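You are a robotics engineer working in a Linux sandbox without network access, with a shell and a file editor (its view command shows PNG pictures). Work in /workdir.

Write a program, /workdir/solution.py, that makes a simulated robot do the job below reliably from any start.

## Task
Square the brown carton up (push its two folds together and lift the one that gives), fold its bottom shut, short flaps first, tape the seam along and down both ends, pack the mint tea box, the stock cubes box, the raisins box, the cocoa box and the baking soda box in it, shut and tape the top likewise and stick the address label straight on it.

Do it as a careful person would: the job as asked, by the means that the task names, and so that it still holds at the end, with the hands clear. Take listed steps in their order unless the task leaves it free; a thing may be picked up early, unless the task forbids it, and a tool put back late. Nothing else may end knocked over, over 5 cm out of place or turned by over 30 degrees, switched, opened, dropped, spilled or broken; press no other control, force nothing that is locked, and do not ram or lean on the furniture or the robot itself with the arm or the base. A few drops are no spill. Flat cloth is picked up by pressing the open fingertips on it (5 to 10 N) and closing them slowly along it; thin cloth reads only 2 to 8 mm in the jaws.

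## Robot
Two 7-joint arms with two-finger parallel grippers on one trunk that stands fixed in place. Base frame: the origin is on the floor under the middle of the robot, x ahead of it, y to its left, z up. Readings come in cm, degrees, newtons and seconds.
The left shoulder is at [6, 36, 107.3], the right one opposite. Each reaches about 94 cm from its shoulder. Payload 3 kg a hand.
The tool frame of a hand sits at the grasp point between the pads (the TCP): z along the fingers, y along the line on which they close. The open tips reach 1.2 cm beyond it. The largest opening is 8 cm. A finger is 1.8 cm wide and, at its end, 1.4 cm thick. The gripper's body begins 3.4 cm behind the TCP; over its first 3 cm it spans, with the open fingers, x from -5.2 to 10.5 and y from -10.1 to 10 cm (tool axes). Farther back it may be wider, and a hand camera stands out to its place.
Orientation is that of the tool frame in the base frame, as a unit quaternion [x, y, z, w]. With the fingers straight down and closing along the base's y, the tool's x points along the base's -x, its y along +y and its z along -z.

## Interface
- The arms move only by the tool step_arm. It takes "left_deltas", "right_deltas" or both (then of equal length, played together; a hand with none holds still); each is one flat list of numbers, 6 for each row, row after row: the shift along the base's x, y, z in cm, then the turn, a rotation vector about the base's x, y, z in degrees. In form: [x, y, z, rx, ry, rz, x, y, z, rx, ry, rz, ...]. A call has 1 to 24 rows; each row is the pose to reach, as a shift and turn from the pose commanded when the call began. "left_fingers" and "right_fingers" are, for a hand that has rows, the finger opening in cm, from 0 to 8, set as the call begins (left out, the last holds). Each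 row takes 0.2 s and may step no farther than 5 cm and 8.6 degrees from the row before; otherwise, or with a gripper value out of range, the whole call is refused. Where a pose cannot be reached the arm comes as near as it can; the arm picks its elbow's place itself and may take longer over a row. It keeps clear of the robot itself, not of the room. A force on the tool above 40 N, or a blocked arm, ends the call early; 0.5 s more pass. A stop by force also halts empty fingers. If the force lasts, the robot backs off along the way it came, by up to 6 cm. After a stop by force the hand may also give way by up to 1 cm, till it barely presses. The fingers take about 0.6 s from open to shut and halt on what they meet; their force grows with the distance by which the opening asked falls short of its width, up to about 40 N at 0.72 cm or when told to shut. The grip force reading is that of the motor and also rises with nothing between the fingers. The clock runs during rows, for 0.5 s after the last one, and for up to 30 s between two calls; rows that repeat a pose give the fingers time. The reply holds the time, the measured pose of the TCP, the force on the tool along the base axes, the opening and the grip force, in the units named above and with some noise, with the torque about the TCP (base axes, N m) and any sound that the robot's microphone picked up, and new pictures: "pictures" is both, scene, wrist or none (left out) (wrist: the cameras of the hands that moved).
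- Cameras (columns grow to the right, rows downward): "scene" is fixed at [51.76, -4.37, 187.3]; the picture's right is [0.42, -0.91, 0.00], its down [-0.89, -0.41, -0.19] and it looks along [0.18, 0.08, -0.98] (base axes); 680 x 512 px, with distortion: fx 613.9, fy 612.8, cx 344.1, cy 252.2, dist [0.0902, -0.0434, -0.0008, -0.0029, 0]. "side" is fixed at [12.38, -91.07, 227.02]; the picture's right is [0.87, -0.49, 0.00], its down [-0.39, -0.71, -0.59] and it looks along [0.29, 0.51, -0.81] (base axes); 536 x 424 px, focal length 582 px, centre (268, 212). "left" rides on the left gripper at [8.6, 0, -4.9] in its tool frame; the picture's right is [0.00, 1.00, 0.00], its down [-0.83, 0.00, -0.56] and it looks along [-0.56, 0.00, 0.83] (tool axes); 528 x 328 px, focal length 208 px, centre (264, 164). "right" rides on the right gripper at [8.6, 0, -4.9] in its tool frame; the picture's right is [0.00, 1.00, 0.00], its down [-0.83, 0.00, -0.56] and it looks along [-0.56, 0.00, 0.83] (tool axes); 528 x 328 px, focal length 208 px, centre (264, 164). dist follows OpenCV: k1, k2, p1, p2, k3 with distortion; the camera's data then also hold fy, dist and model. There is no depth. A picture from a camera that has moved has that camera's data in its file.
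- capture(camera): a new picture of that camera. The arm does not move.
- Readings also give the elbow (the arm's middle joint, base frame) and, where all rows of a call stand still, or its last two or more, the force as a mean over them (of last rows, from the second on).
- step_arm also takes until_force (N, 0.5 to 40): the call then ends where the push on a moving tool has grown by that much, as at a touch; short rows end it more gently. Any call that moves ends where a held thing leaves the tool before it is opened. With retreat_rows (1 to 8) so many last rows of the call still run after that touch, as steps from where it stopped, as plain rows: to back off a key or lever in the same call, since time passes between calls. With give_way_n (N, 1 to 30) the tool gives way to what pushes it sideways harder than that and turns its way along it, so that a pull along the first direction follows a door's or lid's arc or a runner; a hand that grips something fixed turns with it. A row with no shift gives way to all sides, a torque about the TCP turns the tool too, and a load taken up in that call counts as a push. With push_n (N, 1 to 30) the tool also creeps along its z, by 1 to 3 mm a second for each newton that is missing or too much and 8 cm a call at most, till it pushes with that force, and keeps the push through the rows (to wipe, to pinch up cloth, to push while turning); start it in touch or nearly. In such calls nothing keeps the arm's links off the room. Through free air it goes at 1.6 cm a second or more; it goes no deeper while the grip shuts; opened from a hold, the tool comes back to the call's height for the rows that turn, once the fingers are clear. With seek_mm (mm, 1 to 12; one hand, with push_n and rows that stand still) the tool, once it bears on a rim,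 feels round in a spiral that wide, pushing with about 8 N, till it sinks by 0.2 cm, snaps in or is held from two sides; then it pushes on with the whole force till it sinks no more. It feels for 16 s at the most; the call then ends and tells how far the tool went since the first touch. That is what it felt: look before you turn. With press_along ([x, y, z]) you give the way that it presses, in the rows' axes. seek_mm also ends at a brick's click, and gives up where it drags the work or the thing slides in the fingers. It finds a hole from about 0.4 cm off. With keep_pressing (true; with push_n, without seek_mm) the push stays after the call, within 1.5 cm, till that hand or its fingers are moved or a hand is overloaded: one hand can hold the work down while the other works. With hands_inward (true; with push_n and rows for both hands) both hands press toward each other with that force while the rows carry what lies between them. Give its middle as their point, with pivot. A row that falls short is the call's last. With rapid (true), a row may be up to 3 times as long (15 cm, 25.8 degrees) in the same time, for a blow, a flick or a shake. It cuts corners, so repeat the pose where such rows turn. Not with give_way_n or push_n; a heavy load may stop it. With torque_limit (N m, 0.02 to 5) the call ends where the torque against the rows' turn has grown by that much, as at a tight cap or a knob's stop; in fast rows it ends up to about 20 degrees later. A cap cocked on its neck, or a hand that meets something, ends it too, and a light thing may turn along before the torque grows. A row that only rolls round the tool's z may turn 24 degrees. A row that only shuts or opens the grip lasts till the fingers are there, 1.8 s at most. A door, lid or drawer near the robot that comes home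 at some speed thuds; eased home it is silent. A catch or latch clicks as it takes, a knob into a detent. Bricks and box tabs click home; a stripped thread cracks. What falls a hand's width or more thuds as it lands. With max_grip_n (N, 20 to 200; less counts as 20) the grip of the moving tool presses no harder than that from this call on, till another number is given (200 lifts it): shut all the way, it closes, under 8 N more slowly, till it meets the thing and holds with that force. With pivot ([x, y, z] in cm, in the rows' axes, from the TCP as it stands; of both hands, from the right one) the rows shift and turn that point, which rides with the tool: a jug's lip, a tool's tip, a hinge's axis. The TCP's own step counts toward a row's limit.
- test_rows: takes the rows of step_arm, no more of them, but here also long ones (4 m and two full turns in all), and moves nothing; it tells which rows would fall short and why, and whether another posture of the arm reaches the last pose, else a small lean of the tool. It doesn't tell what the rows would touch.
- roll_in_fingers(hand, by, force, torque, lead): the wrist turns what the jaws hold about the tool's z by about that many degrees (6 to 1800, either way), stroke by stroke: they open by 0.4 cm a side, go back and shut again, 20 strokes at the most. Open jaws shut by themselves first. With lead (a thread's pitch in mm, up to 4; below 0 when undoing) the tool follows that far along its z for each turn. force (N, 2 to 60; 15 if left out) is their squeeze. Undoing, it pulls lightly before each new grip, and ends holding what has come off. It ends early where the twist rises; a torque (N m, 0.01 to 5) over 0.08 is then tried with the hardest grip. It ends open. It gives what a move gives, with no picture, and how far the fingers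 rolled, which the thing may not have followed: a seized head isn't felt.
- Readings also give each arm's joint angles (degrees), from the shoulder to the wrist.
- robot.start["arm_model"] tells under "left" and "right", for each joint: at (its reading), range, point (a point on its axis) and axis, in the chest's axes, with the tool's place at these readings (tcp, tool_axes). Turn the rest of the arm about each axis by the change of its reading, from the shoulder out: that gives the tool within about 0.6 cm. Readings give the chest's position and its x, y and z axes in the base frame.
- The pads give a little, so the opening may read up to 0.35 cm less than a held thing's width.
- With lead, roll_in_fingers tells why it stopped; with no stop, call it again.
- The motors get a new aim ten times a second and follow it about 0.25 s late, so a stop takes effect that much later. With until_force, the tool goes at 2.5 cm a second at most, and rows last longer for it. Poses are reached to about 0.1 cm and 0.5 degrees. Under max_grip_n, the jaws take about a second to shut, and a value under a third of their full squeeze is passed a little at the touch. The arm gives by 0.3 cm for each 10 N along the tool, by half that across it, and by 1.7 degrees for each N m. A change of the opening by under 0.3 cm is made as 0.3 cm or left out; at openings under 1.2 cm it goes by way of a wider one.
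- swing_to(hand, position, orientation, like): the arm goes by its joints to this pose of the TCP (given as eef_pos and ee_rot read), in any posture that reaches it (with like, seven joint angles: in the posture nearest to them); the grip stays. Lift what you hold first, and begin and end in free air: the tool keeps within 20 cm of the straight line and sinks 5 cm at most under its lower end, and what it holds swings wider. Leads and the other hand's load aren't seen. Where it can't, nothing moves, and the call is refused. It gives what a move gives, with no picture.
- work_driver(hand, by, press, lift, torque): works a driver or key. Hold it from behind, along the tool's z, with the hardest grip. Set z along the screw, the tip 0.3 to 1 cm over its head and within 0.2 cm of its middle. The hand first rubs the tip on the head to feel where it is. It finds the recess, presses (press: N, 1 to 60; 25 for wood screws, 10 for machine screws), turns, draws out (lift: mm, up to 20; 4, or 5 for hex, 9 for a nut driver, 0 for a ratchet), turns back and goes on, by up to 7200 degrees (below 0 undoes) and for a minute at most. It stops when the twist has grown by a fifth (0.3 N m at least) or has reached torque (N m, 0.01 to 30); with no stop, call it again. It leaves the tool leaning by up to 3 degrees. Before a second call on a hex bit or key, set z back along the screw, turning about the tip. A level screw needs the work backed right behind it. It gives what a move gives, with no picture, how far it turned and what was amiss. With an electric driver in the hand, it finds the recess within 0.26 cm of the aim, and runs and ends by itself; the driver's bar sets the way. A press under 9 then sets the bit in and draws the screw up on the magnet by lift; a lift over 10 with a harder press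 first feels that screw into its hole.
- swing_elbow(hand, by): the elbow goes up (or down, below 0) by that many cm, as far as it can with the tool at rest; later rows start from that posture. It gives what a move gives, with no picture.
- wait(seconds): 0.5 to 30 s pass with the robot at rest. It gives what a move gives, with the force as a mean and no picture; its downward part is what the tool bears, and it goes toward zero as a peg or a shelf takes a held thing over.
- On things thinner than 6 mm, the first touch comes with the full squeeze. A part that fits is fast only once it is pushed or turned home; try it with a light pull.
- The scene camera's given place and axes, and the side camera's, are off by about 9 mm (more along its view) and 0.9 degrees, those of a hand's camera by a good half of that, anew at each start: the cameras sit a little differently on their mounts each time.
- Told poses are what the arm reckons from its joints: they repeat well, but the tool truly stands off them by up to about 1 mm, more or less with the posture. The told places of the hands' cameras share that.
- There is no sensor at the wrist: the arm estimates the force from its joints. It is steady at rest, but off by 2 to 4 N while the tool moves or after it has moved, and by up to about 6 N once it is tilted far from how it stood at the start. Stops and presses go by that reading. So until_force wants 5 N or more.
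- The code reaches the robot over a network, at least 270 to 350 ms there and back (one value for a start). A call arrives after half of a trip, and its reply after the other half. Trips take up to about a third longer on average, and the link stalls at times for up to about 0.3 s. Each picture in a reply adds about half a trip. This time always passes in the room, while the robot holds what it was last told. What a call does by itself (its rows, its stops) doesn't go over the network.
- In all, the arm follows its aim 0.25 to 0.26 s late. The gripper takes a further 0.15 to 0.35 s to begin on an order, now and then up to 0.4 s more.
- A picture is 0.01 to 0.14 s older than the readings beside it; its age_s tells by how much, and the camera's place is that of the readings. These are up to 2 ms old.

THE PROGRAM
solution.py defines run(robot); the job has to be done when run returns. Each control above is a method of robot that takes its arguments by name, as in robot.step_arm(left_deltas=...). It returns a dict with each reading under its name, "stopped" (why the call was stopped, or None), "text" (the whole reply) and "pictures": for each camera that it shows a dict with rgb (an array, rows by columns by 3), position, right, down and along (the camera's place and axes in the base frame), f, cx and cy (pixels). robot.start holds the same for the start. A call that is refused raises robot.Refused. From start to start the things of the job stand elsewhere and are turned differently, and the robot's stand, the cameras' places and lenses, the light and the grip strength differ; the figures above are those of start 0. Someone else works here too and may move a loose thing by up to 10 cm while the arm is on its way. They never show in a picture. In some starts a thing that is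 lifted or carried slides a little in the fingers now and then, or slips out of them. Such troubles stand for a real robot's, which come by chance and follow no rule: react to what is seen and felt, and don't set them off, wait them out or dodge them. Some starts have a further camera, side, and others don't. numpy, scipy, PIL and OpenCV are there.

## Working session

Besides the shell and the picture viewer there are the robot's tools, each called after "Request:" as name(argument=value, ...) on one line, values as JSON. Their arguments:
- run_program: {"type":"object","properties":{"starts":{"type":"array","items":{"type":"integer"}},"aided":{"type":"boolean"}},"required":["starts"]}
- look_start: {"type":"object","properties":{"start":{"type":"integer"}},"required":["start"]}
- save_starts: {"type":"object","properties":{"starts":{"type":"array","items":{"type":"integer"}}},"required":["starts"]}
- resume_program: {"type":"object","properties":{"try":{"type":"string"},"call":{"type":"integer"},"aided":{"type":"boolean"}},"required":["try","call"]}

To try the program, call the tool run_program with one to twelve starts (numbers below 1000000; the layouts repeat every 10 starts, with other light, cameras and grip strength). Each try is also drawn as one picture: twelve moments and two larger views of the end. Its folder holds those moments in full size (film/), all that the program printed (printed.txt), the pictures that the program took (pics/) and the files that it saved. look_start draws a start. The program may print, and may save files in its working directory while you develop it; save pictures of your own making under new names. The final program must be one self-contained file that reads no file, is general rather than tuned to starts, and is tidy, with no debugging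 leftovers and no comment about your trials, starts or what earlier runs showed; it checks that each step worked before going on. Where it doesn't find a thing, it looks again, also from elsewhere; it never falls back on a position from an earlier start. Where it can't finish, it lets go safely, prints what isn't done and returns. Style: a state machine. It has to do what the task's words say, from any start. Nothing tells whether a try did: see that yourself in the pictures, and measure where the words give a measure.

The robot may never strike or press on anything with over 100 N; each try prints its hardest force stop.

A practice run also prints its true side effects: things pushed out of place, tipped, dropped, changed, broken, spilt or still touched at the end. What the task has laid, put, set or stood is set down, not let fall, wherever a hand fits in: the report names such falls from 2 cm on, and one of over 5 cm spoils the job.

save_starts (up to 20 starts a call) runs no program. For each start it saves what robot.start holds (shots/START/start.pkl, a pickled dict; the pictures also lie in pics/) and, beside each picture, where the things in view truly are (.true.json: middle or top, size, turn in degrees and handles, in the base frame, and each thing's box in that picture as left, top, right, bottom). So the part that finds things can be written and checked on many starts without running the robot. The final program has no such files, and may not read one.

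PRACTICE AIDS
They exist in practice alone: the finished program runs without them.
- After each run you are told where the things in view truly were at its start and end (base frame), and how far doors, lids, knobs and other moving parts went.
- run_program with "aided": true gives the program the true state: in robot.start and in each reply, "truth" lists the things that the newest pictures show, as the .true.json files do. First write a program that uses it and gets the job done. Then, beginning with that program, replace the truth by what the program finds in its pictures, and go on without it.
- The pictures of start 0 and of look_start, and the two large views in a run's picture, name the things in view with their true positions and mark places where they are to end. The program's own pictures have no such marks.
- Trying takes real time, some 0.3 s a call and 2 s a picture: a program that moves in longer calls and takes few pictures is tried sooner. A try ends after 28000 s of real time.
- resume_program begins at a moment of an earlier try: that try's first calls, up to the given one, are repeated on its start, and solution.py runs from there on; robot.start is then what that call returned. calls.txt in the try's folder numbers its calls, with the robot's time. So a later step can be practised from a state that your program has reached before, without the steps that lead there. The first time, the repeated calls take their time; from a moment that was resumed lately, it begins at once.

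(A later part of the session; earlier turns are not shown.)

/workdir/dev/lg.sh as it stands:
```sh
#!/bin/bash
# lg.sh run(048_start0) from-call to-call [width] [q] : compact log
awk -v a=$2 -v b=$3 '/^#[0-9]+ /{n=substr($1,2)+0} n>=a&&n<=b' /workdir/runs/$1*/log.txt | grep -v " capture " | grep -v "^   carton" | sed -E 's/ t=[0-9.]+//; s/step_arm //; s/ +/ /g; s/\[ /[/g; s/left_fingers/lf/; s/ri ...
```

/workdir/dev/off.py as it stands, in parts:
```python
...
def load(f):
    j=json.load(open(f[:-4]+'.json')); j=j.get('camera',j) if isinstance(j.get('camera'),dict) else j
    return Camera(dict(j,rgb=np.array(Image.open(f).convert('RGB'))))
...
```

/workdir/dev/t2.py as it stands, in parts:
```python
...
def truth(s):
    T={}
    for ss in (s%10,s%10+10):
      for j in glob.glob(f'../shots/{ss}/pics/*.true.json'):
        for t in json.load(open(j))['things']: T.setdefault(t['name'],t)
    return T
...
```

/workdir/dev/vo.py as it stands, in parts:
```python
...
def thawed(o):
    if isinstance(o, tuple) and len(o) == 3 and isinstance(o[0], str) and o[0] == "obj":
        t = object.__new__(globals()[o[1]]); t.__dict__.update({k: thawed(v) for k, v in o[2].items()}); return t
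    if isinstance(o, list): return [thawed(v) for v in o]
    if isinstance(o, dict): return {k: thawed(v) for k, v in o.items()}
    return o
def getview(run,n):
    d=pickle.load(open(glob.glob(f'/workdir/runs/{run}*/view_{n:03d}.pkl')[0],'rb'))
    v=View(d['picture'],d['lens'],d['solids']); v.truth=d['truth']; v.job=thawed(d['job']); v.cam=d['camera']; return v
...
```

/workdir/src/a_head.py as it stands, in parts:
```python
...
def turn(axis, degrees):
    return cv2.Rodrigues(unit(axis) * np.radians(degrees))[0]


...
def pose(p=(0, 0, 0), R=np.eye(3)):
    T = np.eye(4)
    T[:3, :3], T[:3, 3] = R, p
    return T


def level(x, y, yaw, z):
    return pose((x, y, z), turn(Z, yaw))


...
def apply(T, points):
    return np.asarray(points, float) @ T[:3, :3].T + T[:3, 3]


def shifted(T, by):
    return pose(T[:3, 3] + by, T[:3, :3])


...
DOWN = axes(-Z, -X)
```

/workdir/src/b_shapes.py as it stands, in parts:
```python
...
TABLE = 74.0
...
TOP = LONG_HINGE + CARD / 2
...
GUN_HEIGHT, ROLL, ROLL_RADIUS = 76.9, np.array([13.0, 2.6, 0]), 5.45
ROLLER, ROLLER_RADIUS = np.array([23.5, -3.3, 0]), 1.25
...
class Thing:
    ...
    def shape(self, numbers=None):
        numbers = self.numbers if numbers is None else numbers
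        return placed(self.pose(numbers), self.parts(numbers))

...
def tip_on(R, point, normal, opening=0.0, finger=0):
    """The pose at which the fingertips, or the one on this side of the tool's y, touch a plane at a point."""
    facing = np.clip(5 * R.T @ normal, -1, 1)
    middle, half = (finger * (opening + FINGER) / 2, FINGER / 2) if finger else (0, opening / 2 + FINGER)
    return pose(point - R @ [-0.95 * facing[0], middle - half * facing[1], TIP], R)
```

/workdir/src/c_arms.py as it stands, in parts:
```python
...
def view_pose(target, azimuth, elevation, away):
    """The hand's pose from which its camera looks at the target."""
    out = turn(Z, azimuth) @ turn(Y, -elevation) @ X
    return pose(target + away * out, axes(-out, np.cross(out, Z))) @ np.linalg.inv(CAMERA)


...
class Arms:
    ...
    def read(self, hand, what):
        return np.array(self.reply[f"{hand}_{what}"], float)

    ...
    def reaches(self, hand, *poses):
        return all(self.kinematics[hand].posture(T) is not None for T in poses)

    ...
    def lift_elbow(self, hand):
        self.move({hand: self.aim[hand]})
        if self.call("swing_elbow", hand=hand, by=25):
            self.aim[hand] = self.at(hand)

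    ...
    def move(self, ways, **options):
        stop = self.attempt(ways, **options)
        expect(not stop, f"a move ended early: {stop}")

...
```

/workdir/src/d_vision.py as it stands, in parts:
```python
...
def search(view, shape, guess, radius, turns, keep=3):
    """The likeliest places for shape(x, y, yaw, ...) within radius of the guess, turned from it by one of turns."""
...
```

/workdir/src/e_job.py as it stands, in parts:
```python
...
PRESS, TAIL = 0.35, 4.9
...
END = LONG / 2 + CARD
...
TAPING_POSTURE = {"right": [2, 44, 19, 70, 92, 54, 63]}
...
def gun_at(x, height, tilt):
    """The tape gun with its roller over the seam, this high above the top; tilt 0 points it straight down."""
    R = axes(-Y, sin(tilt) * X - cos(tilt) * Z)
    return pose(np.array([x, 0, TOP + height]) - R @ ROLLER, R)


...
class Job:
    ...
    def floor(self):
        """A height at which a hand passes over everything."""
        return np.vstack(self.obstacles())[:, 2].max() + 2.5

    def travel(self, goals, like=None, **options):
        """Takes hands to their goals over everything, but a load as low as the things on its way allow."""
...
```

View /workdir/runs/063_start20/film.png

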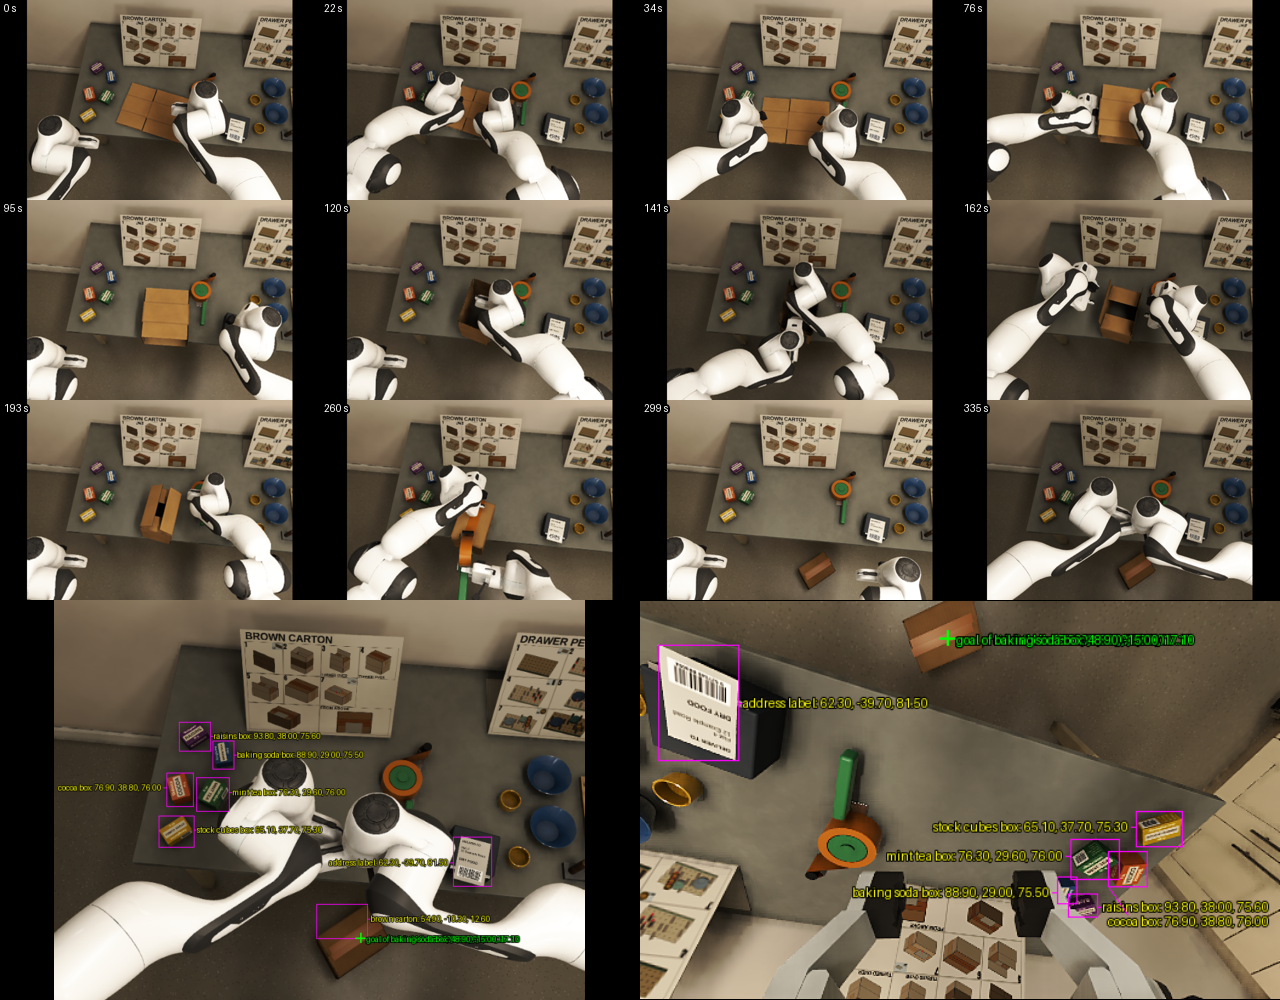

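```bash
cd /workdir/dev; cat > tp.py <<'E'
import re,sys,glob
for d in sorted(glob.glob(f'/workdir/runs/{sys.argv[1]}*')):
    L=open(d+'/log.txt').read().split('== ')
    for s in L:
        if s.startswith('tape'):
            out=[]
            for l in s.split('\n'):
                m=re.match(r'#(\d+) step_arm.*\|r n=\d+ p=\[([^\]]*)\] F=\[([^\]]*)\]',l)
                if m:
                    F=[round(float(x)) for x in m[3].split()]; h=re.search(r'heard: ([a-z, ]+)',l); h=''.join(w.strip()[0] for w in h[1].split(',')) if h else ''
                    out.append(f"{m[1]}({F[0]},{F[1]},{F[2]}){h}")
                if l.startswith('!!'): out.append(l[:40])
            k=int(sys.argv[2]) if len(sys.argv)>2 else 6
            print(d[-2:],' '.join(out[-k:] if k>0 else out[:-k]))
E
python3 tp.py 063 6
```

```text
20 108(4,3,13)r 109(3,2,5)r 111(2,3,7)r 112(-20,3,26)rr 113(3,2,13)r 114(2,3,-4)rst
21 129(0,1,6)rrr 130(-1,0,-4) 132(-10,3,-3)rr 133(-6,1,-2)s 134(0,2,-5) 135(-1,3,-4)
22 125(0,1,-4) 126(-2,1,-1) 127(-1,2,1) 128(-3,1,0) 129(-1,3,1) 131(0,4,0)
22 151(0,2,-3) 152(-1,0,-2) 153(0,2,3) 154(-1,0,-1) 155(1,3,-1) 157(0,1,0)
22 185(-1,0,-3) 186(0,3,-1) 187(-1,0,0) 188(0,0,-1) 189(-1,1,0) 191(-1,2,2)
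22 !! the gun has slid in the fingers 219(-1,1,-3) 220(0,2,0) 221(-1,2,0) 222(-2,2,-1) 223(-1,2,0)
23 145(-4,2,4)rrr 146(-1,0,-2) 148(-12,2,-2)rr 149(-7,2,-4)s 150(-1,0,-3) 151(-2,2,-3)
23 211(-6,3,2)rrr 212(-3,0,-2) 214(-14,3,-1)rr 215(-7,0,-3)s 216(-2,1,-2) 217(-1,2,-2)
24 115(1,0,7)rr 116(0,-1,2) 118(-12,2,3)rr 119(-7,0,0)s 120(0,0,1) 121(-1,0,0)
24 162(-2,-1,0) !! a move ended early: stopped in row 13 164(-2,-2,0) 165(0,0,0) 167(1,-1,-1)
25 116(-2,-2,12)rrr 117(-3,-2,-2) 119(-13,0,0)rr 120(-8,-1,-2)s 121(-2,0,-3) 122(-2,-2,-3)
25 319(-5,-1,6)rrr 320(-2,-1,0) 322(-15,0,0)rrsr 323(-7,-1,-3)s 324(-3,-1,-2) 325(-2,-1,-1)
26 126(1,3,4)rrr 127(0,2,-6) 129(-11,3,-3)rr 130(-6,2,-7)s 131(0,0,-5) 132(1,3,-5)
26 310(0,2,5)rrr 311(0,3,-4) 313(-15,3,-3)rrsr 314(-7,3,-7)s 315(0,2,-5) 316(-2,2,-6)
27 127(2,-3,-8) !! a move ended early: out of reach 129(3,-3,-7) 130(1,-2,-7) 131(0,-2,-4) 132(1,-3,-4)
28 136(3,0,9)rrr 137(1,-1,-2) 139(-8,0,2)rr 140(-6,0,3)s 141(0,-1,-1) 142(0,0,-1)
28 356(2,-2,9)rrr 357(1,-1,0) 359(-8,1,1)rrsr 360(-4,-1,0)s 361(2,-2,-1) 362(1,0,-1)
29 127(0,-2,-6) 128(-1,-1,-4) 129(2,-1,1) 130(1,0,-1) 131(-1,-2,0) 132(0,-2,0)
29 189(3,2,3)rrr 190(5,1,-2) 192(-4,4,0)rr 193(1,1,-6)s 194(4,0,-1) 195(4,2,-4)
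29 386(4,1,3)rrr 387(7,2,-1) 389(-7,3,0)rrsr 390(0,2,-3)s 391(5,3,-3) 392(4,3,-2)
```

```bash
cd /workdir/dev; python3 tp.py 063 -14 | grep -v "^22" | sed 's/[0-9]*(/(/g' ; ./lg.sh 063_start20 81 98 200 m
```

```text
20 (2,3,-4) (2,4,-4) (3,1,-3) (2,2,-4) (2,3,-3) (6,3,-4)r (6,3,-3)r (3,3,-3)r (4,3,-2) (5,1,5) (4,3,13)r (3,2,5)r (2,3,7)r (-20,3,26)rr
21 (-1,2,-4) (-1,0,-5) (-1,0,-5) (0,-1,-4) (-1,0,-4) (-1,1,-4) (5,1,-5)r (2,0,-2)rr (-1,1,-4) (-1,1,-4) (0,1,5)rr (0,1,6)rrr (-1,0,-4) (-10,3,-3)rr
23 (-2,0,-3) (-2,1,-3) (-2,1,-2) (0,2,-3) (-4,1,-4) (4,0,-2) (2,0,-1) (-2,2,-2) (-3,0,1)r (-1,2,8)rr (-4,2,4)rrr (-1,0,-2) (-12,2,-2)rr (-7,2,-4)s
23 (-3,2,-3) (-3,1,-3) (-1,2,-3) (-3,1,-2) (-2,0,-2) (3,-1,-2)r (1,0,-2)rr (-3,1,-3) (-2,1,-1) (-2,0,5)rr (-6,3,2)rrr (-3,0,-2) (-14,3,-1)rr (-7,0,-3)s
24 (-2,1,-1) (-2,1,-1) (-2,0,0) (-3,1,-1) (-1,-1,0) (5,-2,0) (2,-1,1) (-1,-1,-2) (0,1,2) (0,-1,9) (1,0,7)rr (0,-1,2) (-12,2,3)rr (-7,0,0)s
24 (-2,-1,0) !! a move ended early: stopped in row 13 (-2,-2,0) (0,0,0) (1,-1,-1)
25 (-3,-1,-2) (-3,0,-2) (-2,0,-1) (-2,-2,-2) (-3,-1,-2) (2,0,-2) (1,-2,-3)rr (-1,-1,-2) (-1,-1,-1)r (-1,-1,12)rr (-2,-2,12)rrr (-3,-2,-2) (-13,0,0)rr (-8,-1,-2)s
25 (-3,-1,0) (-3,-1,-1) (-3,-2,0) (-2,0,-1) (-2,-1,-1) (4,-2,-2)r (3,-2,-1)srr (-3,0,0) (-2,0,3)r (-2,-2,8)rr (-5,-1,6)rrr (-2,-1,0) (-15,0,0)rrsr (-7,-1,-3)s
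26 (-1,3,-6) (-1,3,-6) (0,2,-5) (0,3,-6) (0,2,-5) (4,2,-5)r (2,0,-4)r (0,3,-6) (0,2,-5) (2,4,4)rr (1,3,4)rrr (0,2,-6) (-11,3,-3)rr (-6,2,-7)s
26 (-1,2,-5) (0,2,-5) (0,2,-4) (-1,2,-5) (-1,2,-6) (6,2,-5)r (2,1,-2)rr (0,3,-5) (-1,3,0) (1,2,5)rr (0,2,5)rrr (0,3,-4) (-15,3,-3)rrsr (-7,3,-7)s
27 (2,-2,-6) (2,-2,-6) (2,-3,-7) (2,-2,-7) (3,-4,-6) (6,-3,-6) (5,-2,-9) (2,-2,-6) (2,-2,-2) (4,-2,4) (3,-2,4) (3,-2,-5) (-3,0,-6) (-10,0,0)
28 (-1,-1,0) (0,-1,0) (0,-1,0) (0,-1,0) (0,-1,-2) (6,-1,-1)r (2,-2,0)r (0,0,-1) (1,0,0)r (2,0,8)rr (3,0,9)rrr (1,-1,-2) (-8,0,2)rr (-6,0,3)s
28 (0,-1,-2) (0,-1,-2) (1,-2,0) (0,-1,-2) (0,0,0) (5,-2,-2)r (4,-2,0)rr (2,-1,-1) (0,-1,1)r (3,-2,8)rr (2,-2,9)rrr (1,-1,0) (-8,1,1)rrsr (-4,-1,0)s
29 (4,-1,-2) (4,-1,-2) (4,0,-3) (5,0,-4) (6,0,-2) (11,-1,-2) (5,0,2) (3,2,-3) (3,2,2) (6,0,6) (8,2,7) (4,0,-3) (-5,3,-2) (0,2,-5)
29 (5,0,-4) (4,-1,-2) (4,0,-3) (3,1,-2) (4,0,-3) (11,-2,-2)r (6,0,0)rr (8,-1,-3) (7,0,1) (7,0,6)rr (3,2,3)rrr (5,1,-2) (-4,4,0)rr (1,1,-6)s
29 (5,2,-3) (5,2,-3) (5,2,-2) (6,2,-1) (6,2,-3) (12,0,-2)r (8,0,0)rr (4,3,-2) (5,3,3) (7,2,10)rr (4,1,3)rrr (7,2,-1) (-7,3,0)rrsr (0,2,-3)s
 fit carton 3 views [66.2 -1.2 -8.8 87.8 52.0 95.5 52.0 91.9] -> [66.2 -1.3 -8.9 87.8 51.2 95.5 51.7 91.9] 0.94
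== take_gun
#82 |l p=[36.0 34.0 106.] F=[0.2 0.6 -1.1] M=[-0.1, 0.08, -0.08] |r p=[36.0 -34.0 106.] F=[0.1 -0.2 -0.2] M=[0.13, 0.0, -0.23] 
#83 rf=4.2 |r p=[76.5 -23.7 88.9] F=[0.6 0.5 -0.1] M=[0.31, 0.08, 0.01] 
 fit tape gun 1 views [70.9 -23.5 -3.2] -> [71.1 -23.6 -3.6] 0.81
#85 |r p=[76.7 -23.9 80.4] F=[0.3 -0.2 -0.2] M=[0.31, 0.09, 0.05] 
#86 until_force=10 |r p=[76.7 -23.9 76.9] F=[0.3 1.7 -0.4] M=[-0.06, 0.25, 0.07] 
#87 rf=0.0 |r p=[76.7 -23.9 76.9] F=[-0.5 0.9 0.6] M=[0.13, 0.33, 0.15] 
#88 |r p=[76.7 -24.0 79.4] F=[0.4 0.0 -4.7] M=[0.08, 0.33, 0.05] 
== tape
#89 |r p=[81.9 -22.0 96.1] F=[2.2 2.9 -4.0] M=[0.49, 0.23, 0.11] 
#90 |r p=[81.9 -22.0 96.2] F=[2.3 3.6 -3.6] M=[0.32, 0.07, 0.02] 
#91 swing_elbow hand=right by=25 |r p=[81.8 -21.9 96.2] F=[1.3 4.1 -3.0] M=[0.07, -0.08, -0.05] right hand OOR: row 1
 fit carton 1 views [66.2 -1.3 -8.9 87.8 51.2 95.5 51.7 91.9] -> [66.2 -1.3 -8.8 87.8 51.2 95.5 51.6 91.9] 1.00
#93 |r p=[84.7 -4.2 96.1] F=[3.2 1.4 -3.4] M=[0.28, 0.1, 0.15] 
#94 lf=4.0 |l p=[57.9 0.1 100.3] F=[2.1 -1.2 0.2] M=[0.21, 0.3, -0.09] 
#95 |l p=[58.0 0.0 93.3] F=[-0.7 -1.0 10.0] M=[0.11, 0.19, 0.01] 
 fit ? 1 views [0 0 0] -> [-0.4 0.6 1.0] 0.55
 fit ? 1 views [0 0 15] -> [-0.4 0.2 4.8] 0.62
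 fit ? 1 views [0 0 35] -> [-0.5 0.0 6.5] 0.61
 fit ? 1 views [0 0 60] -> [0.0 0.0 60.] 0.00
 fit ? 1 views [3 0 0] -> [2.9 0.4 2.5] 0.38
 fit ? 1 views [3 0 15] -> [3.0 0.0 6.3] 0.38
 fit ? 1 views [3 0 35] -> [3.0 -0.8 17.9] 0.23
 fit ? 1 views [3 0 60] -> [3.0 0.0 60.] 0.00
 fit ? 1 views [6 0 0] -> [6.0 0.0 0.] 0.00
 fit ? 1 views [6 0 15] -> [6.0 0.0 15.] 0.00
 fit ? 1 views [6 0 35] -> [6.0 0.0 35.] 0.00
 fit ? 1 views [6 0 60] -> [6.0 0.0 60.] 0.00
 fit ? 1 views [10 0 0] -> [10.0 0.0 0.] 0.00
 fit ? 1 views [10 0 15] -> [10.0 0.0 15.] 0.00
 fit ? 1 views [10 0 35] -> [10.0 0.0 35.] 0.00
 fit ? 1 views [10 0 60] -> [10.0 0.0 60.] 0.00
#97 |r p=[84.6 -4.4 104.4] F=[2.0 2.5 -4.4] M=[0.33, -0.06, 0.05] 
#98 |r p=[82.3 -4.0 104.5] F=[2.2 2.9 -3.3] M=[0.46, 0.19, -0.03] 
```

```bash
cd /workdir/dev; for s in 20 21 22 23 24 25 26 27 28 29; do echo -n "$s: "; awk '/^== tape/{best=0;b=""} /fit \? 1 views/{v=$NF; if(v>best){best=v;b=$0; sub(/.*-> /,"",b)}; f=1} !/fit \?/{if(f){printf "%s | ",b; f=0}}' ../runs/063_start$s/log.txt | tr -s ' '; echo; done; ./lg.sh 063_start27 101 128 230 q | grep -v "fit ?"
```

```text
20: [-0.4 0.2 4.8] 0.62 | 
21: [0.1 0.4 2.9] 0.61 | 
22: [ 0.6 0.1 -9.9] 0.70 | [ 0.6 0.2 -11.4] 0.91 | [ 0.6 0.2 -11.1] 0.96 | [ 0.7 0.2 -9.9] 1.00 | 
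23: [0.4 0.2 0.4] 0.65 | [ 0.4 -0. 0. ] 0.65 | 
24: [ 0.4 0.1 -1.1] 0.73 | 
25: [-0.6 0.1 2.6] 1.00 | [-0.7 0. 2.3] 1.00 | 
26: [-0.2 -0.2 -3.9] 0.92 | [-0. -0.2 0. ] 0.98 | 
27: [-0.5 -0.2 -2.2] 0.81 | 
28: [0.2 0.3 1.8] 0.62 | [0.2 0.3 0.4] 0.63 | 
29: [ 0.2 0.2 -2. ] 0.82 | [ 0.2 0.1 -1.2] 0.63 | [ 0.2 0.1 -1. ] 0.66 | 
#101 |r p=[75.0 -22.7 79.4] F=[-0.4 -1.6 -3.8] q=[2, 49, 10, 88, -11, 45, 19] 
== tape
#102 |r p=[81.8 -22.6 96.0] F=[1.8 -1.6 -5.9] q=[-32, 64, 44, 75, 59, 66, 56] 
#103 |r p=[81.8 -22.6 96.1] F=[1.7 -2.4 -5.5] q=[-32, 64, 44, 75, 59, 66, 56] 
#104 swing_elbow hand=right by=25 |r p=[81.8 -22.6 96.1] F=[2.2 -2.0 -5.4] q=[-19, 57, 22, 74, 77, 76, 52] right hand OOR: row 1
 fit carton 1 views [66.4 -1.8 -9.7 88.1 53.1 94.8 53.2 94.9] -> [66.4 -1.7 -9.7 88.1 53.2 94.8 53.3 94.9] 0.89
#106 |r p=[84.8 -5.1 96.2] F=[1.6 -3.2 -7.0] q=[-4, 66, 26, 58, 79, 63, 57] 
#107 lf=4.0 |l p=[58.1 -0.4 100.3] F=[2.6 -0.3 2.2] q=[15, 14, 22, 116, -19, 39, 39] 
#108 |l p=[58.1 -0.4 93.4] F=[0.7 -0.3 10.9] q=[17, 21, 18, 118, -25, 31, 44] 
#110 |r p=[84.8 -4.9 104.3] F=[2.0 -1.8 -7.2] q=[-4, 58, 26, 62, 78, 61, 63] 
#111 |r p=[82.6 -4.3 104.3] F=[2.8 -3.8 -5.9] q=[-6, 53, 28, 70, 80, 60, 59] 
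#112 |r p=[81.2 -4.2 104.4] F=[6.5 -3.1 -6.4] q=[-7, 50, 29, 75, 82, 59, 56] 
#113 |r p=[81.2 -4.2 109.3] F=[5.3 -2.1 -8.6] q=[-7, 46, 29, 75, 81, 59, 60] 
#114 |r p=[77.5 -3.5 111.8] F=[2.1 -1.6 -5.9] q=[-10, 38, 32, 86, 85, 57, 51] 
#115 until_force=6 |r p=[77.5 -3.5 111.0] F=[2.5 -2.4 -2.3] q=[-10, 38, 32, 86, 85, 57, 50] stopped in row 12 TOUCH
#116 |r p=[71.6 -2.5 111.0] F=[4.0 -1.7 4.1] q=[-14, 29, 35, 100, 92, 57, 43] 
#117 |l p=[73.2 2.5 95.3] F=[-0.9 1.0 0.9] q=[-13, 51, 44, 83, 15, 51, -92] 
#118 |l p=[73.2 2.4 95.3] F=[-0.9 0.4 0.9] q=[-13, 51, 44, 83, 15, 51, -92] 
#119 swing_elbow hand=left by=25 |l p=[73.2 2.4 95.3] F=[-0.4 -0.6 1.2] q=[5, 43, 17, 81, 40, 57, -104] left hand OOR: row 1
#120 |l p=[73.2 2.4 93.4] F=[-4.6 1.9 14.5] q=[5, 45, 18, 81, 40, 56, -106] 
#121 |r p=[58.8 -0.3 110.7] F=[2.6 -1.8 4.1] q=[-17, 10, 40, 124, 107, 61, 42] 
#122 |r p=[36.4 3.5 97.1] F=[2.7 -1.6 -5.3] q=[-10, 3, 49, 156, 138, 71, -67] 
#123 |l p=[70.4 -2.5 93.4] F=[0.2 -0.1 11.6] q=[14, 42, 15, 84, 32, 50, -95] 
#124 |r p=[38.5 3.2 93.2] F=[-3.4 -0.1 -5.8] q=[-13, 18, 46, 151, 131, 69, -75] 
#125 |r p=[47.5 1.8 103.4] F=[-9.9 0.1 -0.5] q=[-19, 4, 48, 142, 122, 65, -7] 
#126 |r p=[37.1 3.4 103.2] F=[3.2 -2.0 -6.7] q=[-13, -15, 53, 157, 139, 71, -5] 
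#127 |l p=[74.1 19.1 101.4] F=[-0.5 0.8 -0.6] q=[-1, 32, 9, 85, 33, 69, -107] |r p=[34.3 -13.7 103.2] F=[2.1 -3.1 -7.7] q=[70, -56, -63, 174, 91, 33, -10] right hand OOR: row 9 (row 9: joint 4 at its end ; short by 2.7 cm and 0.0 
!! a move ended early: out of reach
#128 |l p=[36.0 34.1 106.0] F=[2.4 -1.2 -0.8] q=[-8, -47, 11, 160, 8, 66, -4] 
```

```bash
cd /workdir/dev; cat sh.py; cat > p3.py <<'E'
A=job.arms
def snap(tag):
    p=A.robot.capture(camera="left")["pictures"]["left"]
    cv2.imwrite(f"t_{tag}.png",cv2.cvtColor(np.asarray(p["rgb"]),cv2.COLOR_RGB2BGR))
held=job.held["right"]
def gun(*place): return job.carton.pose() @ gun_at(*place) @ held.grasp
low, sideways = TABLE + 3 + ROLLER_RADIUS - job.carton.height - TOP, job.carton.pose()[:3, 1]
job.travel({"right": shifted(gun(END + 4, low, 0), -18 * sideways)}, step=3, degrees=6, like=TAPING_POSTURE)
A.lift_elbow("right")
A.move({"right":gun(END+4,low,0)},step=3)
tgt=apply(job.carton.pose(),[END+2,0,TOP-8])
for az,el,d in ((85,25,16),(95,25,16),(100,30,18)):
    T=view_pose(tgt,az,el,d)
    if A.reaches("left",T): break
A.travel({"left":T},job.floor(),opening=8)
snap(0)
A.move({"right":gun(END+4,-TAIL,0)},step=2); snap(1)
A.move({"right":gun(END+1.75,-TAIL,0)},step=1,hold=2); snap(2)
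A.move({"right":gun(END+0.6,-TAIL,0)},step=.3,hold=2); snap(3)
raise Halt
E
./build.py resume=063_start27:tape patch=@p3.py
```

```text
exec(open('/workdir/dev/vo.py').read())
run=sys.argv[1]; ns=sorted(int(f[-7:-4]) for f in glob.glob(f'/workdir/runs/{run}*/view_*.pkl'))
a=sys.argv[2]
ns=[n for n in ns if int(a.split('-')[0])<=n<=int(a.split('-')[1])] if '-' in a else [int(n) for n in a.split(',')]
k=float(sys.argv[3]) if len(sys.argv)>3 else 0.75
vs=[getview(run,n) for n in ns]; print([(n,v.cam) for n,v in zip(ns,vs)])
sheet([cv2.resize(np.clip(v.rgb if v.cam!='scene' else v.rgb[90:418,80:608],0,255).astype(np.uint8),None,fx=k,fy=k,interpolation=cv2.INTER_AREA if k<1 else cv2.INTER_CUBIC) for v in vs],cols=int(sys.argv[4]) if len(sys.argv)>4 else 3)
/workdir/runs/063_start27/state_101_tape.pkl
```

Request:
resume_program(try="runs/063_start27", call=101, aided=true)

```text
start 27: the program ran to its end; ended at 250 s after 13 calls; force stops 0; side effects: lp carton front bottom is still touched; lp gun is still touched; picture: runs/064_start27/film.png
truly, at the start (base frame, cm): brown carton middle [68.4, 10.9, 74.2], turned -78.0 degrees; mint tea box middle [63.6, 31.1, 76.0], turned 95.0 degrees; brown carton inside top [64.0, 10.0, 81.8], turned -78.0 degrees; stock cubes box middle [92.8, 29.0, 75.3], turned 89.0 degrees; raisins box middle [77.1, 30.0, 75.6], turned 73.0 degrees; cocoa box middle [74.3, 39.8, 76.0], turned -95.0 degrees; baking soda box middle [92.9, 38.8, 75.5], turned -155.0 degrees; address label middle [66.5, -39.2, 81.5], turned -99.0 degrees; brown carton left bottom flap middle [59.3, 12.6, 74.8], turned to 0.0 degrees (shut 90.0, open 0.0); brown carton left wall middle [67.7, 14.3, 74.8], turned to 2.0 degrees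 (shut 90.0, open 0.0); brown carton front bottom flap middle [59.7, 9.1, 74.2], turned to 0.0 degrees (shut 90.0, open 0.0); brown carton back bottom flap middle [62.7, -5.6, 75.1], turned to 0.0 degrees (shut 90.0, open 0.0); brown carton left top flap middle [76.0, 16.1, 74.8], turned to 0.0 degrees (shut 90.0, open 0.0); brown carton front top flap middle [77.1, 12.7, 74.2], turned to 0.0 degrees (shut 90.0, open 0.0); brown carton back wall middle [71.4, -3.8, 75.1], turned to 178.0 degrees (shut 90.0, open 0.0)
truly, at the end (base frame, cm): brown carton middle [68.0, 7.4, 86.6], turned 172.0 degrees; mint tea box middle [63.6, 31.1, 76.0], turned 95.0 degrees; brown carton inside top [66.9, -0.2, 91.1], turned 172.0 degrees; stock cubes box middle [92.8, 29.0, 75.3], turned 89.0 degrees; raisins box middle [77.1, 30.0, 75.6], turned 73.0 degrees; cocoa box middle [74.3, 39.8, 76.0], turned -95.0 degrees; baking soda box middle [92.9, 38.8, 75.5], turned -155.0 degrees; address label middle [66.5, -39.2, 81.5], turned -99.0 degrees; green tape gun middle [84.1, -5.2, 102.1], turned -6.0 degrees; brown carton left bottom flap middle [74.1, -1.1, 90.1], turned to 107.8 degrees (shut 90.0, open 0.0); brown carton left wall middle [77.6, -1.8, 86.6], turned to 87.5 degrees (shut 90.0, open 0.0); brown carton front bottom flap middle [67.4, 3.6, 91.6], turned to 90.8 degrees (shut 90.0, open 0.0); brown carton back bottom flap middle [65.6, -4.8, 94.1], turned to 50.9 degrees (shut 90.0, open 0.0); brown carton left top flap middle [77.6, -1.8, 78.1], turned to 0.0 degrees (shut 90.0, open 0.0); brown carton back wall middle [65.1, -7.7, 86.6], turned to 92.5 degrees (shut 90.0, open 0.0); brown carton right bottom flap middle [59.2, 0.8, 91.0], turned to 95.0 degrees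 (shut 90.0, open 0.0)
truly, parts that move: brown carton left bottom flap turns from 90 (shut) to 0 (open) degrees: 0 at the start, 0 to 151.6 on the way, 107.8 at the end; brown carton left wall turns from 90 (shut) to 0 (open) degrees: 2 at the start, 2 to 135 on the way, 87.5 at the end; brown carton front bottom flap turns from 90 (shut) to 0 (open) degrees: 0 at the start, -1.4 to 90.8 on the way, 90.8 at the end; brown carton back bottom flap turns from 90 (shut) to 0 (open) degrees: 0 at the start, -2.3 to 88.4 on the way, 50.9 at the end; brown carton left top flap turns from 90 (shut) to 0 (open) degrees: 0 at the start, 0 to 0 on the way, 0 at the end; brown carton front top flap turns from 90 (shut) to 0 (open) degrees: 0 at the start, -0.2 to 7 on the way, 6.3 at the end; brown carton back wall turns from 90 (shut) to 0 (open) degrees: 178 at the start, 45 to 178 on the way, 92.5 at the end; brown carton back top flap turns from 90 (shut) to 0 (open) degrees: 0 at the start, 0 to 1.4 on the way, 0.7 at the end
halted
```

```bash
cd /workdir/dev; cat > tt.py <<'E'
import sys,glob,cv2,numpy as np
fs=sorted(glob.glob(f'/workdir/runs/{sys.argv[1]}*/t_*.png')); k=float(sys.argv[2]) if len(sys.argv)>2 else 1; cols=int(sys.argv[3]) if len(sys.argv)>3 else 2
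ims=[cv2.resize(cv2.imread(f),None,fx=k,fy=k,interpolation=cv2.INTER_AREA if k<1 else cv2.INTER_CUBIC) for f in fs]
h=max(i.shape[0] for i in ims); w=max(i.shape[1] for i in ims)
M=np.zeros((-(-len(ims)//cols)*h,cols*w,3),np.uint8)
for n,i in enumerate(ims): M[n//cols*h:n//cols*h+i.shape[0],n%cols*w:n%cols*w+i.shape[1]]=i
cv2.imwrite('/workdir/v/a.png',M); print([f.split('/')[-1] for f in fs])
E
python3 tt.py 064 1 2
```

```text
['t_0.png', 't_1.png', 't_2.png', 't_3.png']
```

View /workdir/v/a.png

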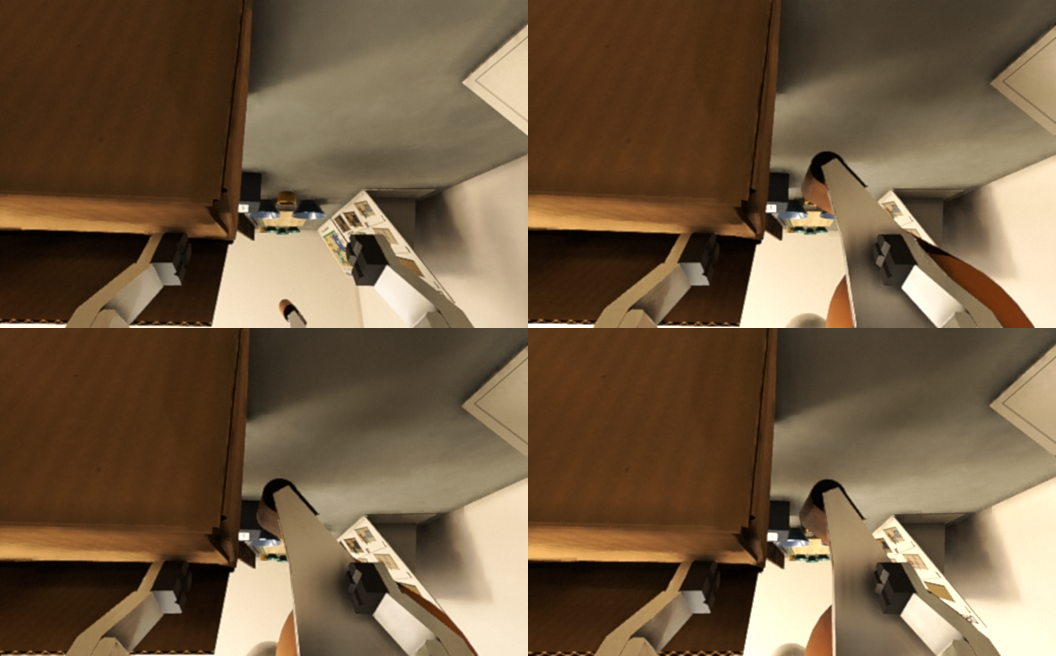

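```bash
cd /workdir/dev; cat > t14.py <<'E'
exec(open('/workdir/dev/vo.py').read())
import re
# carton estimate and gun estimate against the truth at the moment of taping
for d in sorted(glob.glob('/workdir/runs/'+sys.argv[1]+'*')):
    run=d.split('/')[-1]
    for f in sorted(glob.glob(d+'/state_*_tape.pkl')):
        if 'check' in f: continue
        n=int(f.split('/')[-1][6:9]); job=thawed(pickle.load(open(f,'rb'))[2])
        vs=sorted(int(x[-7:-4]) for x in glob.glob(d+'/view_*.pkl')); v=getview(run,max(k for k in vs if k<=n))
        g=v.truth.get('green tape gun'); c=v.truth
        walls={k:np.array(t['centre']) for k,t in c.items() if 'wall' in k}
        Ti=np.linalg.inv(job.carton.pose())
        w={k.split()[2][0]:apply(Ti,p)[:2].round(2).tolist() for k,p in walls.items()}
        gt=level(*g['centre'][:2],g.get('yaw',g.get('turn',0)),GUN_HEIGHT) if g else None
        print(run[-2:],n,w,'gun centre in est. frame',apply(np.linalg.inv(job.gun.pose()),g['centre']).round(2),[ (k,g[k]) for k in g if k in('yaw','turn','turned','tilt')],job.gun.numbers[2].round(1))
E
python3 t14.py 063
```

```text
20 88 {'b': [-0.22, -7.73], 'l': [11.22, 0.02], 'r': [-11.12, -0.12]} gun centre in est. frame [9.   1.65 0.  ] [('yaw', -4.0), ('tilt', 0)] -3.6
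21 108 {'b': [-0.29, -7.67], 'l': [11.36, -0.06], 'r': [-11.0, 0.22]} gun centre in est. frame [9.41 1.66 0.  ] [('yaw', -7.0), ('tilt', 0)] -6.7
22 115 {'l': [11.18, 0.05], 'b': [-0.19, -7.71], 'r': [-11.14, -0.16]} gun centre in est. frame [9.22 1.52 0.  ] [('yaw', -2.0), ('tilt', 0)] -2.7
22 141 {'l': [11.21, 0.12], 'b': [-0.19, -7.73], 'r': [-11.15, -0.21]} gun centre in est. frame [9.3  1.57 0.  ] [('yaw', -3.0), ('tilt', 0)] -3.1
22 175 {'l': [11.22, 0.02], 'b': [-0.23, -7.81], 'r': [-11.15, -0.23]} gun centre in est. frame [9.21 1.59 0.  ] [('yaw', -1.0), ('tilt', 0)] -1.5
22 209 {'l': [11.17, 0.1], 'b': [-0.21, -7.74], 'r': [-11.21, -0.26]} gun centre in est. frame [9.29 1.59 0.  ] [('yaw', -2.0), ('tilt', 0)] -2.5
23 125 {'b': [-0.06, -7.87], 'l': [11.37, -0.13], 'r': [-11.01, -0.33]} gun centre in est. frame [9.32 1.6  0.  ] [('yaw', 0.0), ('tilt', 0)] 0.2
23 191 {'b': [-0.11, -7.87], 'l': [11.35, -0.06], 'r': [-11.05, -0.43]} gun centre in est. frame [9.29 1.67 0.  ] [('yaw', 0.0), ('tilt', 0)] 0.2
24 95 {'b': [-0.15, -8.01], 'l': [11.31, -0.27], 'r': [-11.08, -0.44]} gun centre in est. frame [9.23 1.57 0.  ] [('yaw', 0.0), ('tilt', 0)] -0.0
24 161 {'b': [-0.1, -7.99], 'l': [11.23, -0.16], 'r': [-11.08, -0.48]} gun centre in est. frame [9.17 1.52 0.  ] [('yaw', 0.0), ('tilt', 0)] -0.1
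25 96 {'r': [-11.24, 0.01], 'b': [-0.45, -7.65], 'l': [11.13, -0.11]} gun centre in est. frame [9.17 1.69 0.  ] [('yaw', 1.0), ('tilt', 0)] 1.8
25 299 {'r': [11.23, -0.08], 'b': [0.24, -7.62], 'l': [-11.2, 0.12]} gun centre in est. frame [9.16 1.62 0.  ] [('yaw', 2.0), ('tilt', 0)] 2.7
26 106 {'r': [-11.16, -0.1], 'b': [-0.3, -7.65], 'l': [11.2, 0.11]} gun centre in est. frame [9.16 1.88 0.  ] [('yaw', 0.0), ('tilt', 0)] 0.4
26 290 {'r': [11.28, 0.08], 'b': [0.42, -7.6], 'l': [-11.1, 0.02]} gun centre in est. frame [9.13 1.77 0.  ] [('yaw', 0.0), ('tilt', 0)] -0.4
27 101 {'b': [-0.25, -7.49], 'l': [11.22, 0.15], 'r': [-11.1, 0.19]} gun centre in est. frame [9.15 1.73 0.  ] [('yaw', -2.0), ('tilt', 0)] -2.1
28 116 {'r': [-11.17, 0.06], 'b': [-0.26, -7.67], 'l': [11.19, 0.07]} gun centre in est. frame [9.37 1.84 0.  ] [('yaw', -2.0), ('tilt', 0)] -1.0
28 336 {'r': [11.19, 0.14], 'b': [0.37, -7.59], 'l': [-11.19, 0.07]} gun centre in est. frame [9.31 1.79 0.  ] [('yaw', -1.0), ('tilt', 0)] -0.7
29 96 {'r': [-11.19, -0.02], 'b': [-0.35, -7.61], 'l': [11.14, 0.08]} gun centre in est. frame [9.2  1.64 0.  ] [('yaw', 0.0), ('tilt', 0)] 0.4
29 169 {'r': [-11.18, -0.0], 'b': [0.33, -7.6], 'l': [11.22, 0.13]} gun centre in est. frame [9.2  1.69 0.  ] [('yaw', 0.0), ('tilt', 0)] 0.2
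29 366 {'r': [11.16, -0.04], 'b': [-0.05, -7.7], 'l': [-11.18, -0.05]} gun centre in est. frame [9.16 1.62 0.  ] [('yaw', 0.0), ('tilt', 0)] 0.0
```

```bash
cd /workdir/dev; python3 - <<'E'
import cv2,numpy as np
ims=[cv2.imread(f'/workdir/runs/064_start27/t_{k}.png')[::-1,::-1][60:200,170:330] for k in (1,2,3)]
cv2.imwrite('/workdir/v/a.png',cv2.resize(np.hstack(ims),None,fx=3,fy=3,interpolation=cv2.INTER_CUBIC))
E
./lg.sh 064 100 120 200; ls ../runs/064*/pics | head -20
```

```text
#102 |r p=[81.8 -22.6 96.2] F=[0.5 -2.2 -6.5] 
#103 |r p=[81.8 -22.6 96.2] F=[0.6 -1.3 -5.7] 
#104 swing_elbow hand=right by=25 |r p=[81.8 -22.6 96.2] F=[1.5 -2.4 -4.9] right hand OOR: row 1
#105 |r p=[84.7 -5.0 96.1] F=[2.6 -3.1 -5.2] 
#106 |l p=[36.1 34.0 106.0] F=[1.0 -1.6 -0.4] |r p=[84.8 -32.0 118.1] F=[2.3 -2.4 -6.4] 
#107 lf=8.0 |l p=[80.0 0.5 93.2] F=[1.0 -1.2 37.0] 
#109 |r p=[84.7 -5.0 104.9] F=[1.2 -2.5 -6.2] 
#111 |r p=[82.9 -4.9 105.1] F=[13.8 -3.9 -5.1] 
#113 |r p=[81.9 -4.9 105.4] F=[18.7 -5.1 0.1] 
137_left.json
137_left.png
139_left.json
139_left.png
141_left.json
141_left.png
143_left.json
143_left.png
```

View /workdir/v/a.png

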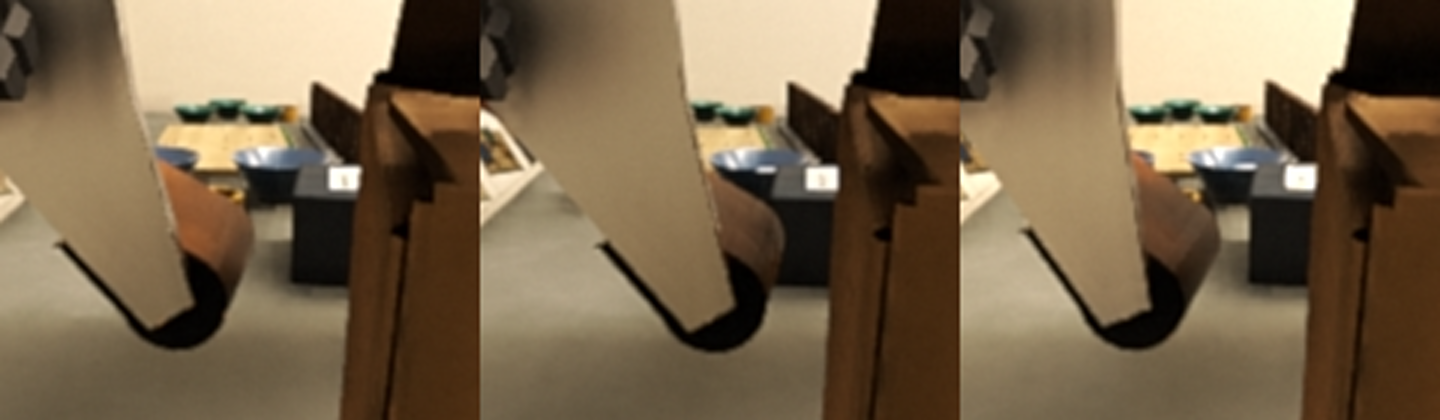

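```bash
cd /workdir/dev; cat > p3.py <<'E'
A=job.arms
held=job.held["right"]
def gun(x,h,t,yaw=0):
    G=gun_at(x,h,t); c=apply(G,ROLLER)
    return job.carton.pose() @ pose(c,turn(Z,yaw)) @ pose(-c) @ G @ held.grasp
low, sideways = TABLE + 3 + ROLLER_RADIUS - job.carton.height - TOP, job.carton.pose()[:3, 1]
job.travel({"right": shifted(gun(END + 4, low, 0), -18 * sideways)}, step=3, degrees=6, like=TAPING_POSTURE)
A.lift_elbow("right")
A.move({"right":gun(END+4,low,0)},step=3)
def holding(place, height, aside=0):
    R, x, y = place
    return job.carton.pose() @ tip_on(R, np.array([x, y + aside, TOP + height]), Z, 4)
near=(turn(Y, -15) @ DOWN, -9, 0)
job.travel({"left": holding(near, 7)}, opening=4)
A.move({"left": holding(near, -0.5)}, step=1, hold=2)
A.move({"right":gun(END+4,-TAIL,0)},step=2)
for yaw in YAWS:
    A.sounds.clear()
    A.move({"right":gun(END+1.75,-TAIL,0,yaw)},step=1,hold=2); f0=A.read("right","wrist_force")
    A.move({"right":gun(END+0.2,-TAIL,0,yaw)},step=.3,hold=2); f1=A.read("right","wrist_force"); s=list(A.sounds)
    A.move({"right":gun(END+0.2,-1,0,yaw)},step=.6,hold=2)
    print(yaw,(f1-f0).round(1),s,A.sounds)
    if A.sounds: break
    A.move({"right":gun(END+2,-1,0,yaw)},step=.6)
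print(job.carton.numbers)
raise Halt
E
(echo "YAWS=(8,6,4,3,2,1,0,-1,-2,-4)"; cat p3.py) > p4.py; ./build.py resume=063_start27:tape patch=@p4.py
```

```text
/workdir/runs/063_start27/state_101_tape.pkl
```

Request:
resume_program(try="runs/063_start27", call=101)

```text
start 27: the program ran to its end; ended at 328 s after 47 calls; force stops 0; side effects: lp carton back bottom is still touched; lp carton front bottom is still touched; lp gun is still touched; picture: runs/065_start27/film.png
truly, at the start (base frame, cm): brown carton middle [68.4, 10.9, 74.2], turned -78.0 degrees; mint tea box middle [63.6, 31.1, 76.0], turned 95.0 degrees; brown carton inside top [64.0, 10.0, 81.8], turned -78.0 degrees; stock cubes box middle [92.8, 29.0, 75.3], turned 89.0 degrees; raisins box middle [77.1, 30.0, 75.6], turned 73.0 degrees; cocoa box middle [74.3, 39.8, 76.0], turned -95.0 degrees; baking soda box middle [92.9, 38.8, 75.5], turned -155.0 degrees; address label middle [66.5, -39.2, 81.5], turned -99.0 degrees; brown carton left bottom flap middle [59.3, 12.6, 74.8], turned to 0.0 degrees (shut 90.0, open 0.0); brown carton left wall middle [67.7, 14.3, 74.8], turned to 2.0 degrees (shut 90.0, open 0.0); brown carton front bottom flap middle [59.7, 9.1, 74.2], turned to 0.0 degrees (shut 90.0, open 0.0); brown carton back bottom flap middle [62.7, -5.6, 75.1], turned to 0.0 degrees (shut 90.0, open 0.0); brown carton left top flap middle [76.0, 16.1, 74.8], turned to 0.0 degrees (shut 90.0, open 0.0); brown carton front top flap middle [77.1, 12.7, 74.2], turned to 0.0 degrees (shut 90.0, open 0.0); brown carton back wall middle [71.4, -3.8, 75.1], turned to 178.0 degrees (shut 90.0, open 0.0)
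truly, at the end (base frame, cm): brown carton middle [68.0, 7.2, 86.6], turned 171.0 degrees; mint tea box middle [63.6, 31.1, 76.0], turned 95.0 degrees; brown carton inside top [66.8, -0.4, 91.1], turned 171.0 degrees; stock cubes box middle [92.8, 29.0, 75.3], turned 89.0 degrees; raisins box middle [77.1, 30.0, 75.6], turned 73.0 degrees; cocoa box middle [74.3, 39.8, 76.0], turned -95.0 degrees; baking soda box middle [92.9, 38.8, 75.5], turned -155.0 degrees; address label middle [66.5, -39.2, 81.5], turned -99.0 degrees; brown carton right bottom flap middle [59.2, 0.7, 91.0], turned to 94.9 degrees (shut 90.0, open 0.0); green tape gun middle [84.4, -5.1, 104.7], turned -105.0 degrees; brown carton right wall middle [55.5, 1.4, 86.6], turned to 87.4 degrees (shut 90.0, open 0.0); brown carton back bottom flap middle [65.6, -4.1, 91.7], turned to 90.3 degrees (shut 90.0, open 0.0); brown carton front bottom flap middle [67.4, 3.5, 91.7], turned to 90.3 degrees (shut 90.0, open 0.0); brown carton back wall middle [65.0, -7.8, 86.6], turned to 92.6 degrees (shut 90.0, open 0.0); brown carton right top flap middle [55.5, 1.4, 78.1], turned to -0.0 degrees (shut 90.0, open 0.0); brown carton left bottom flap middle [73.8, -1.3, 91.2], turned to 91.5 degrees (shut 90.0, open 0.0)
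truly, parts that move: brown carton left bottom flap turns from 90 (shut) to 0 (open) degrees: 0 at the start, 0 to 91.6 on the way, 91.5 at the end; brown carton left wall turns from 90 (shut) to 0 (open) degrees: 2 at the start, 2 to 87.5 on the way, 87.4 at the end; brown carton front bottom flap turns from 90 (shut) to 0 (open) degrees: 0 at the start, 0 to 90.3 on the way, 90.3 at the end; brown carton back bottom flap turns from 90 (shut) to 0 (open) degrees: 0 at the start, 0 to 90.3 on the way, 90.3 at the end; brown carton left top flap turns from 90 (shut) to 0 (open) degrees: 0 at the start, 0 to 0 on the way, 0 at the end; brown carton front top flap turns from 90 (shut) to 0 (open) degrees: 0 at the start, 0 to 0 on the way, 0 at the end; brown carton back wall turns from 90 (shut) to 0 (open) degrees: 178 at the start, 92.5 to 178 on the way, 92.6 at the end; brown carton back top flap turns from 90 (shut) to 0 (open) degrees: 1.3 at the start, 1.3 to 1.3 on the way, 1.3 at the end
8 [ 4.6  0.7 -0.5] [] []
6 [ 3.  -0.6  1. ] [] []
4 [ 5.2 -1.3  0.3] [] []
3 [ 5.6 -1.  -0.7] [] []
2 [ 4.9 -0.4 -1.8] [] []
1 [ 5.3 -2.6 -2.2] [] []
0 [ 5.  -0.4  1.9] [] []
-1 [ 5.4 -1.7 -0.4] [] []
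-2 [ 5.7 -2.1 -3.6] [] []
-4 [ 5.4 -0.1  0.8] [] []
[66.4 -1.8 -9.7 88.1 53.1 94.8 53.2 94.9]
halted
```

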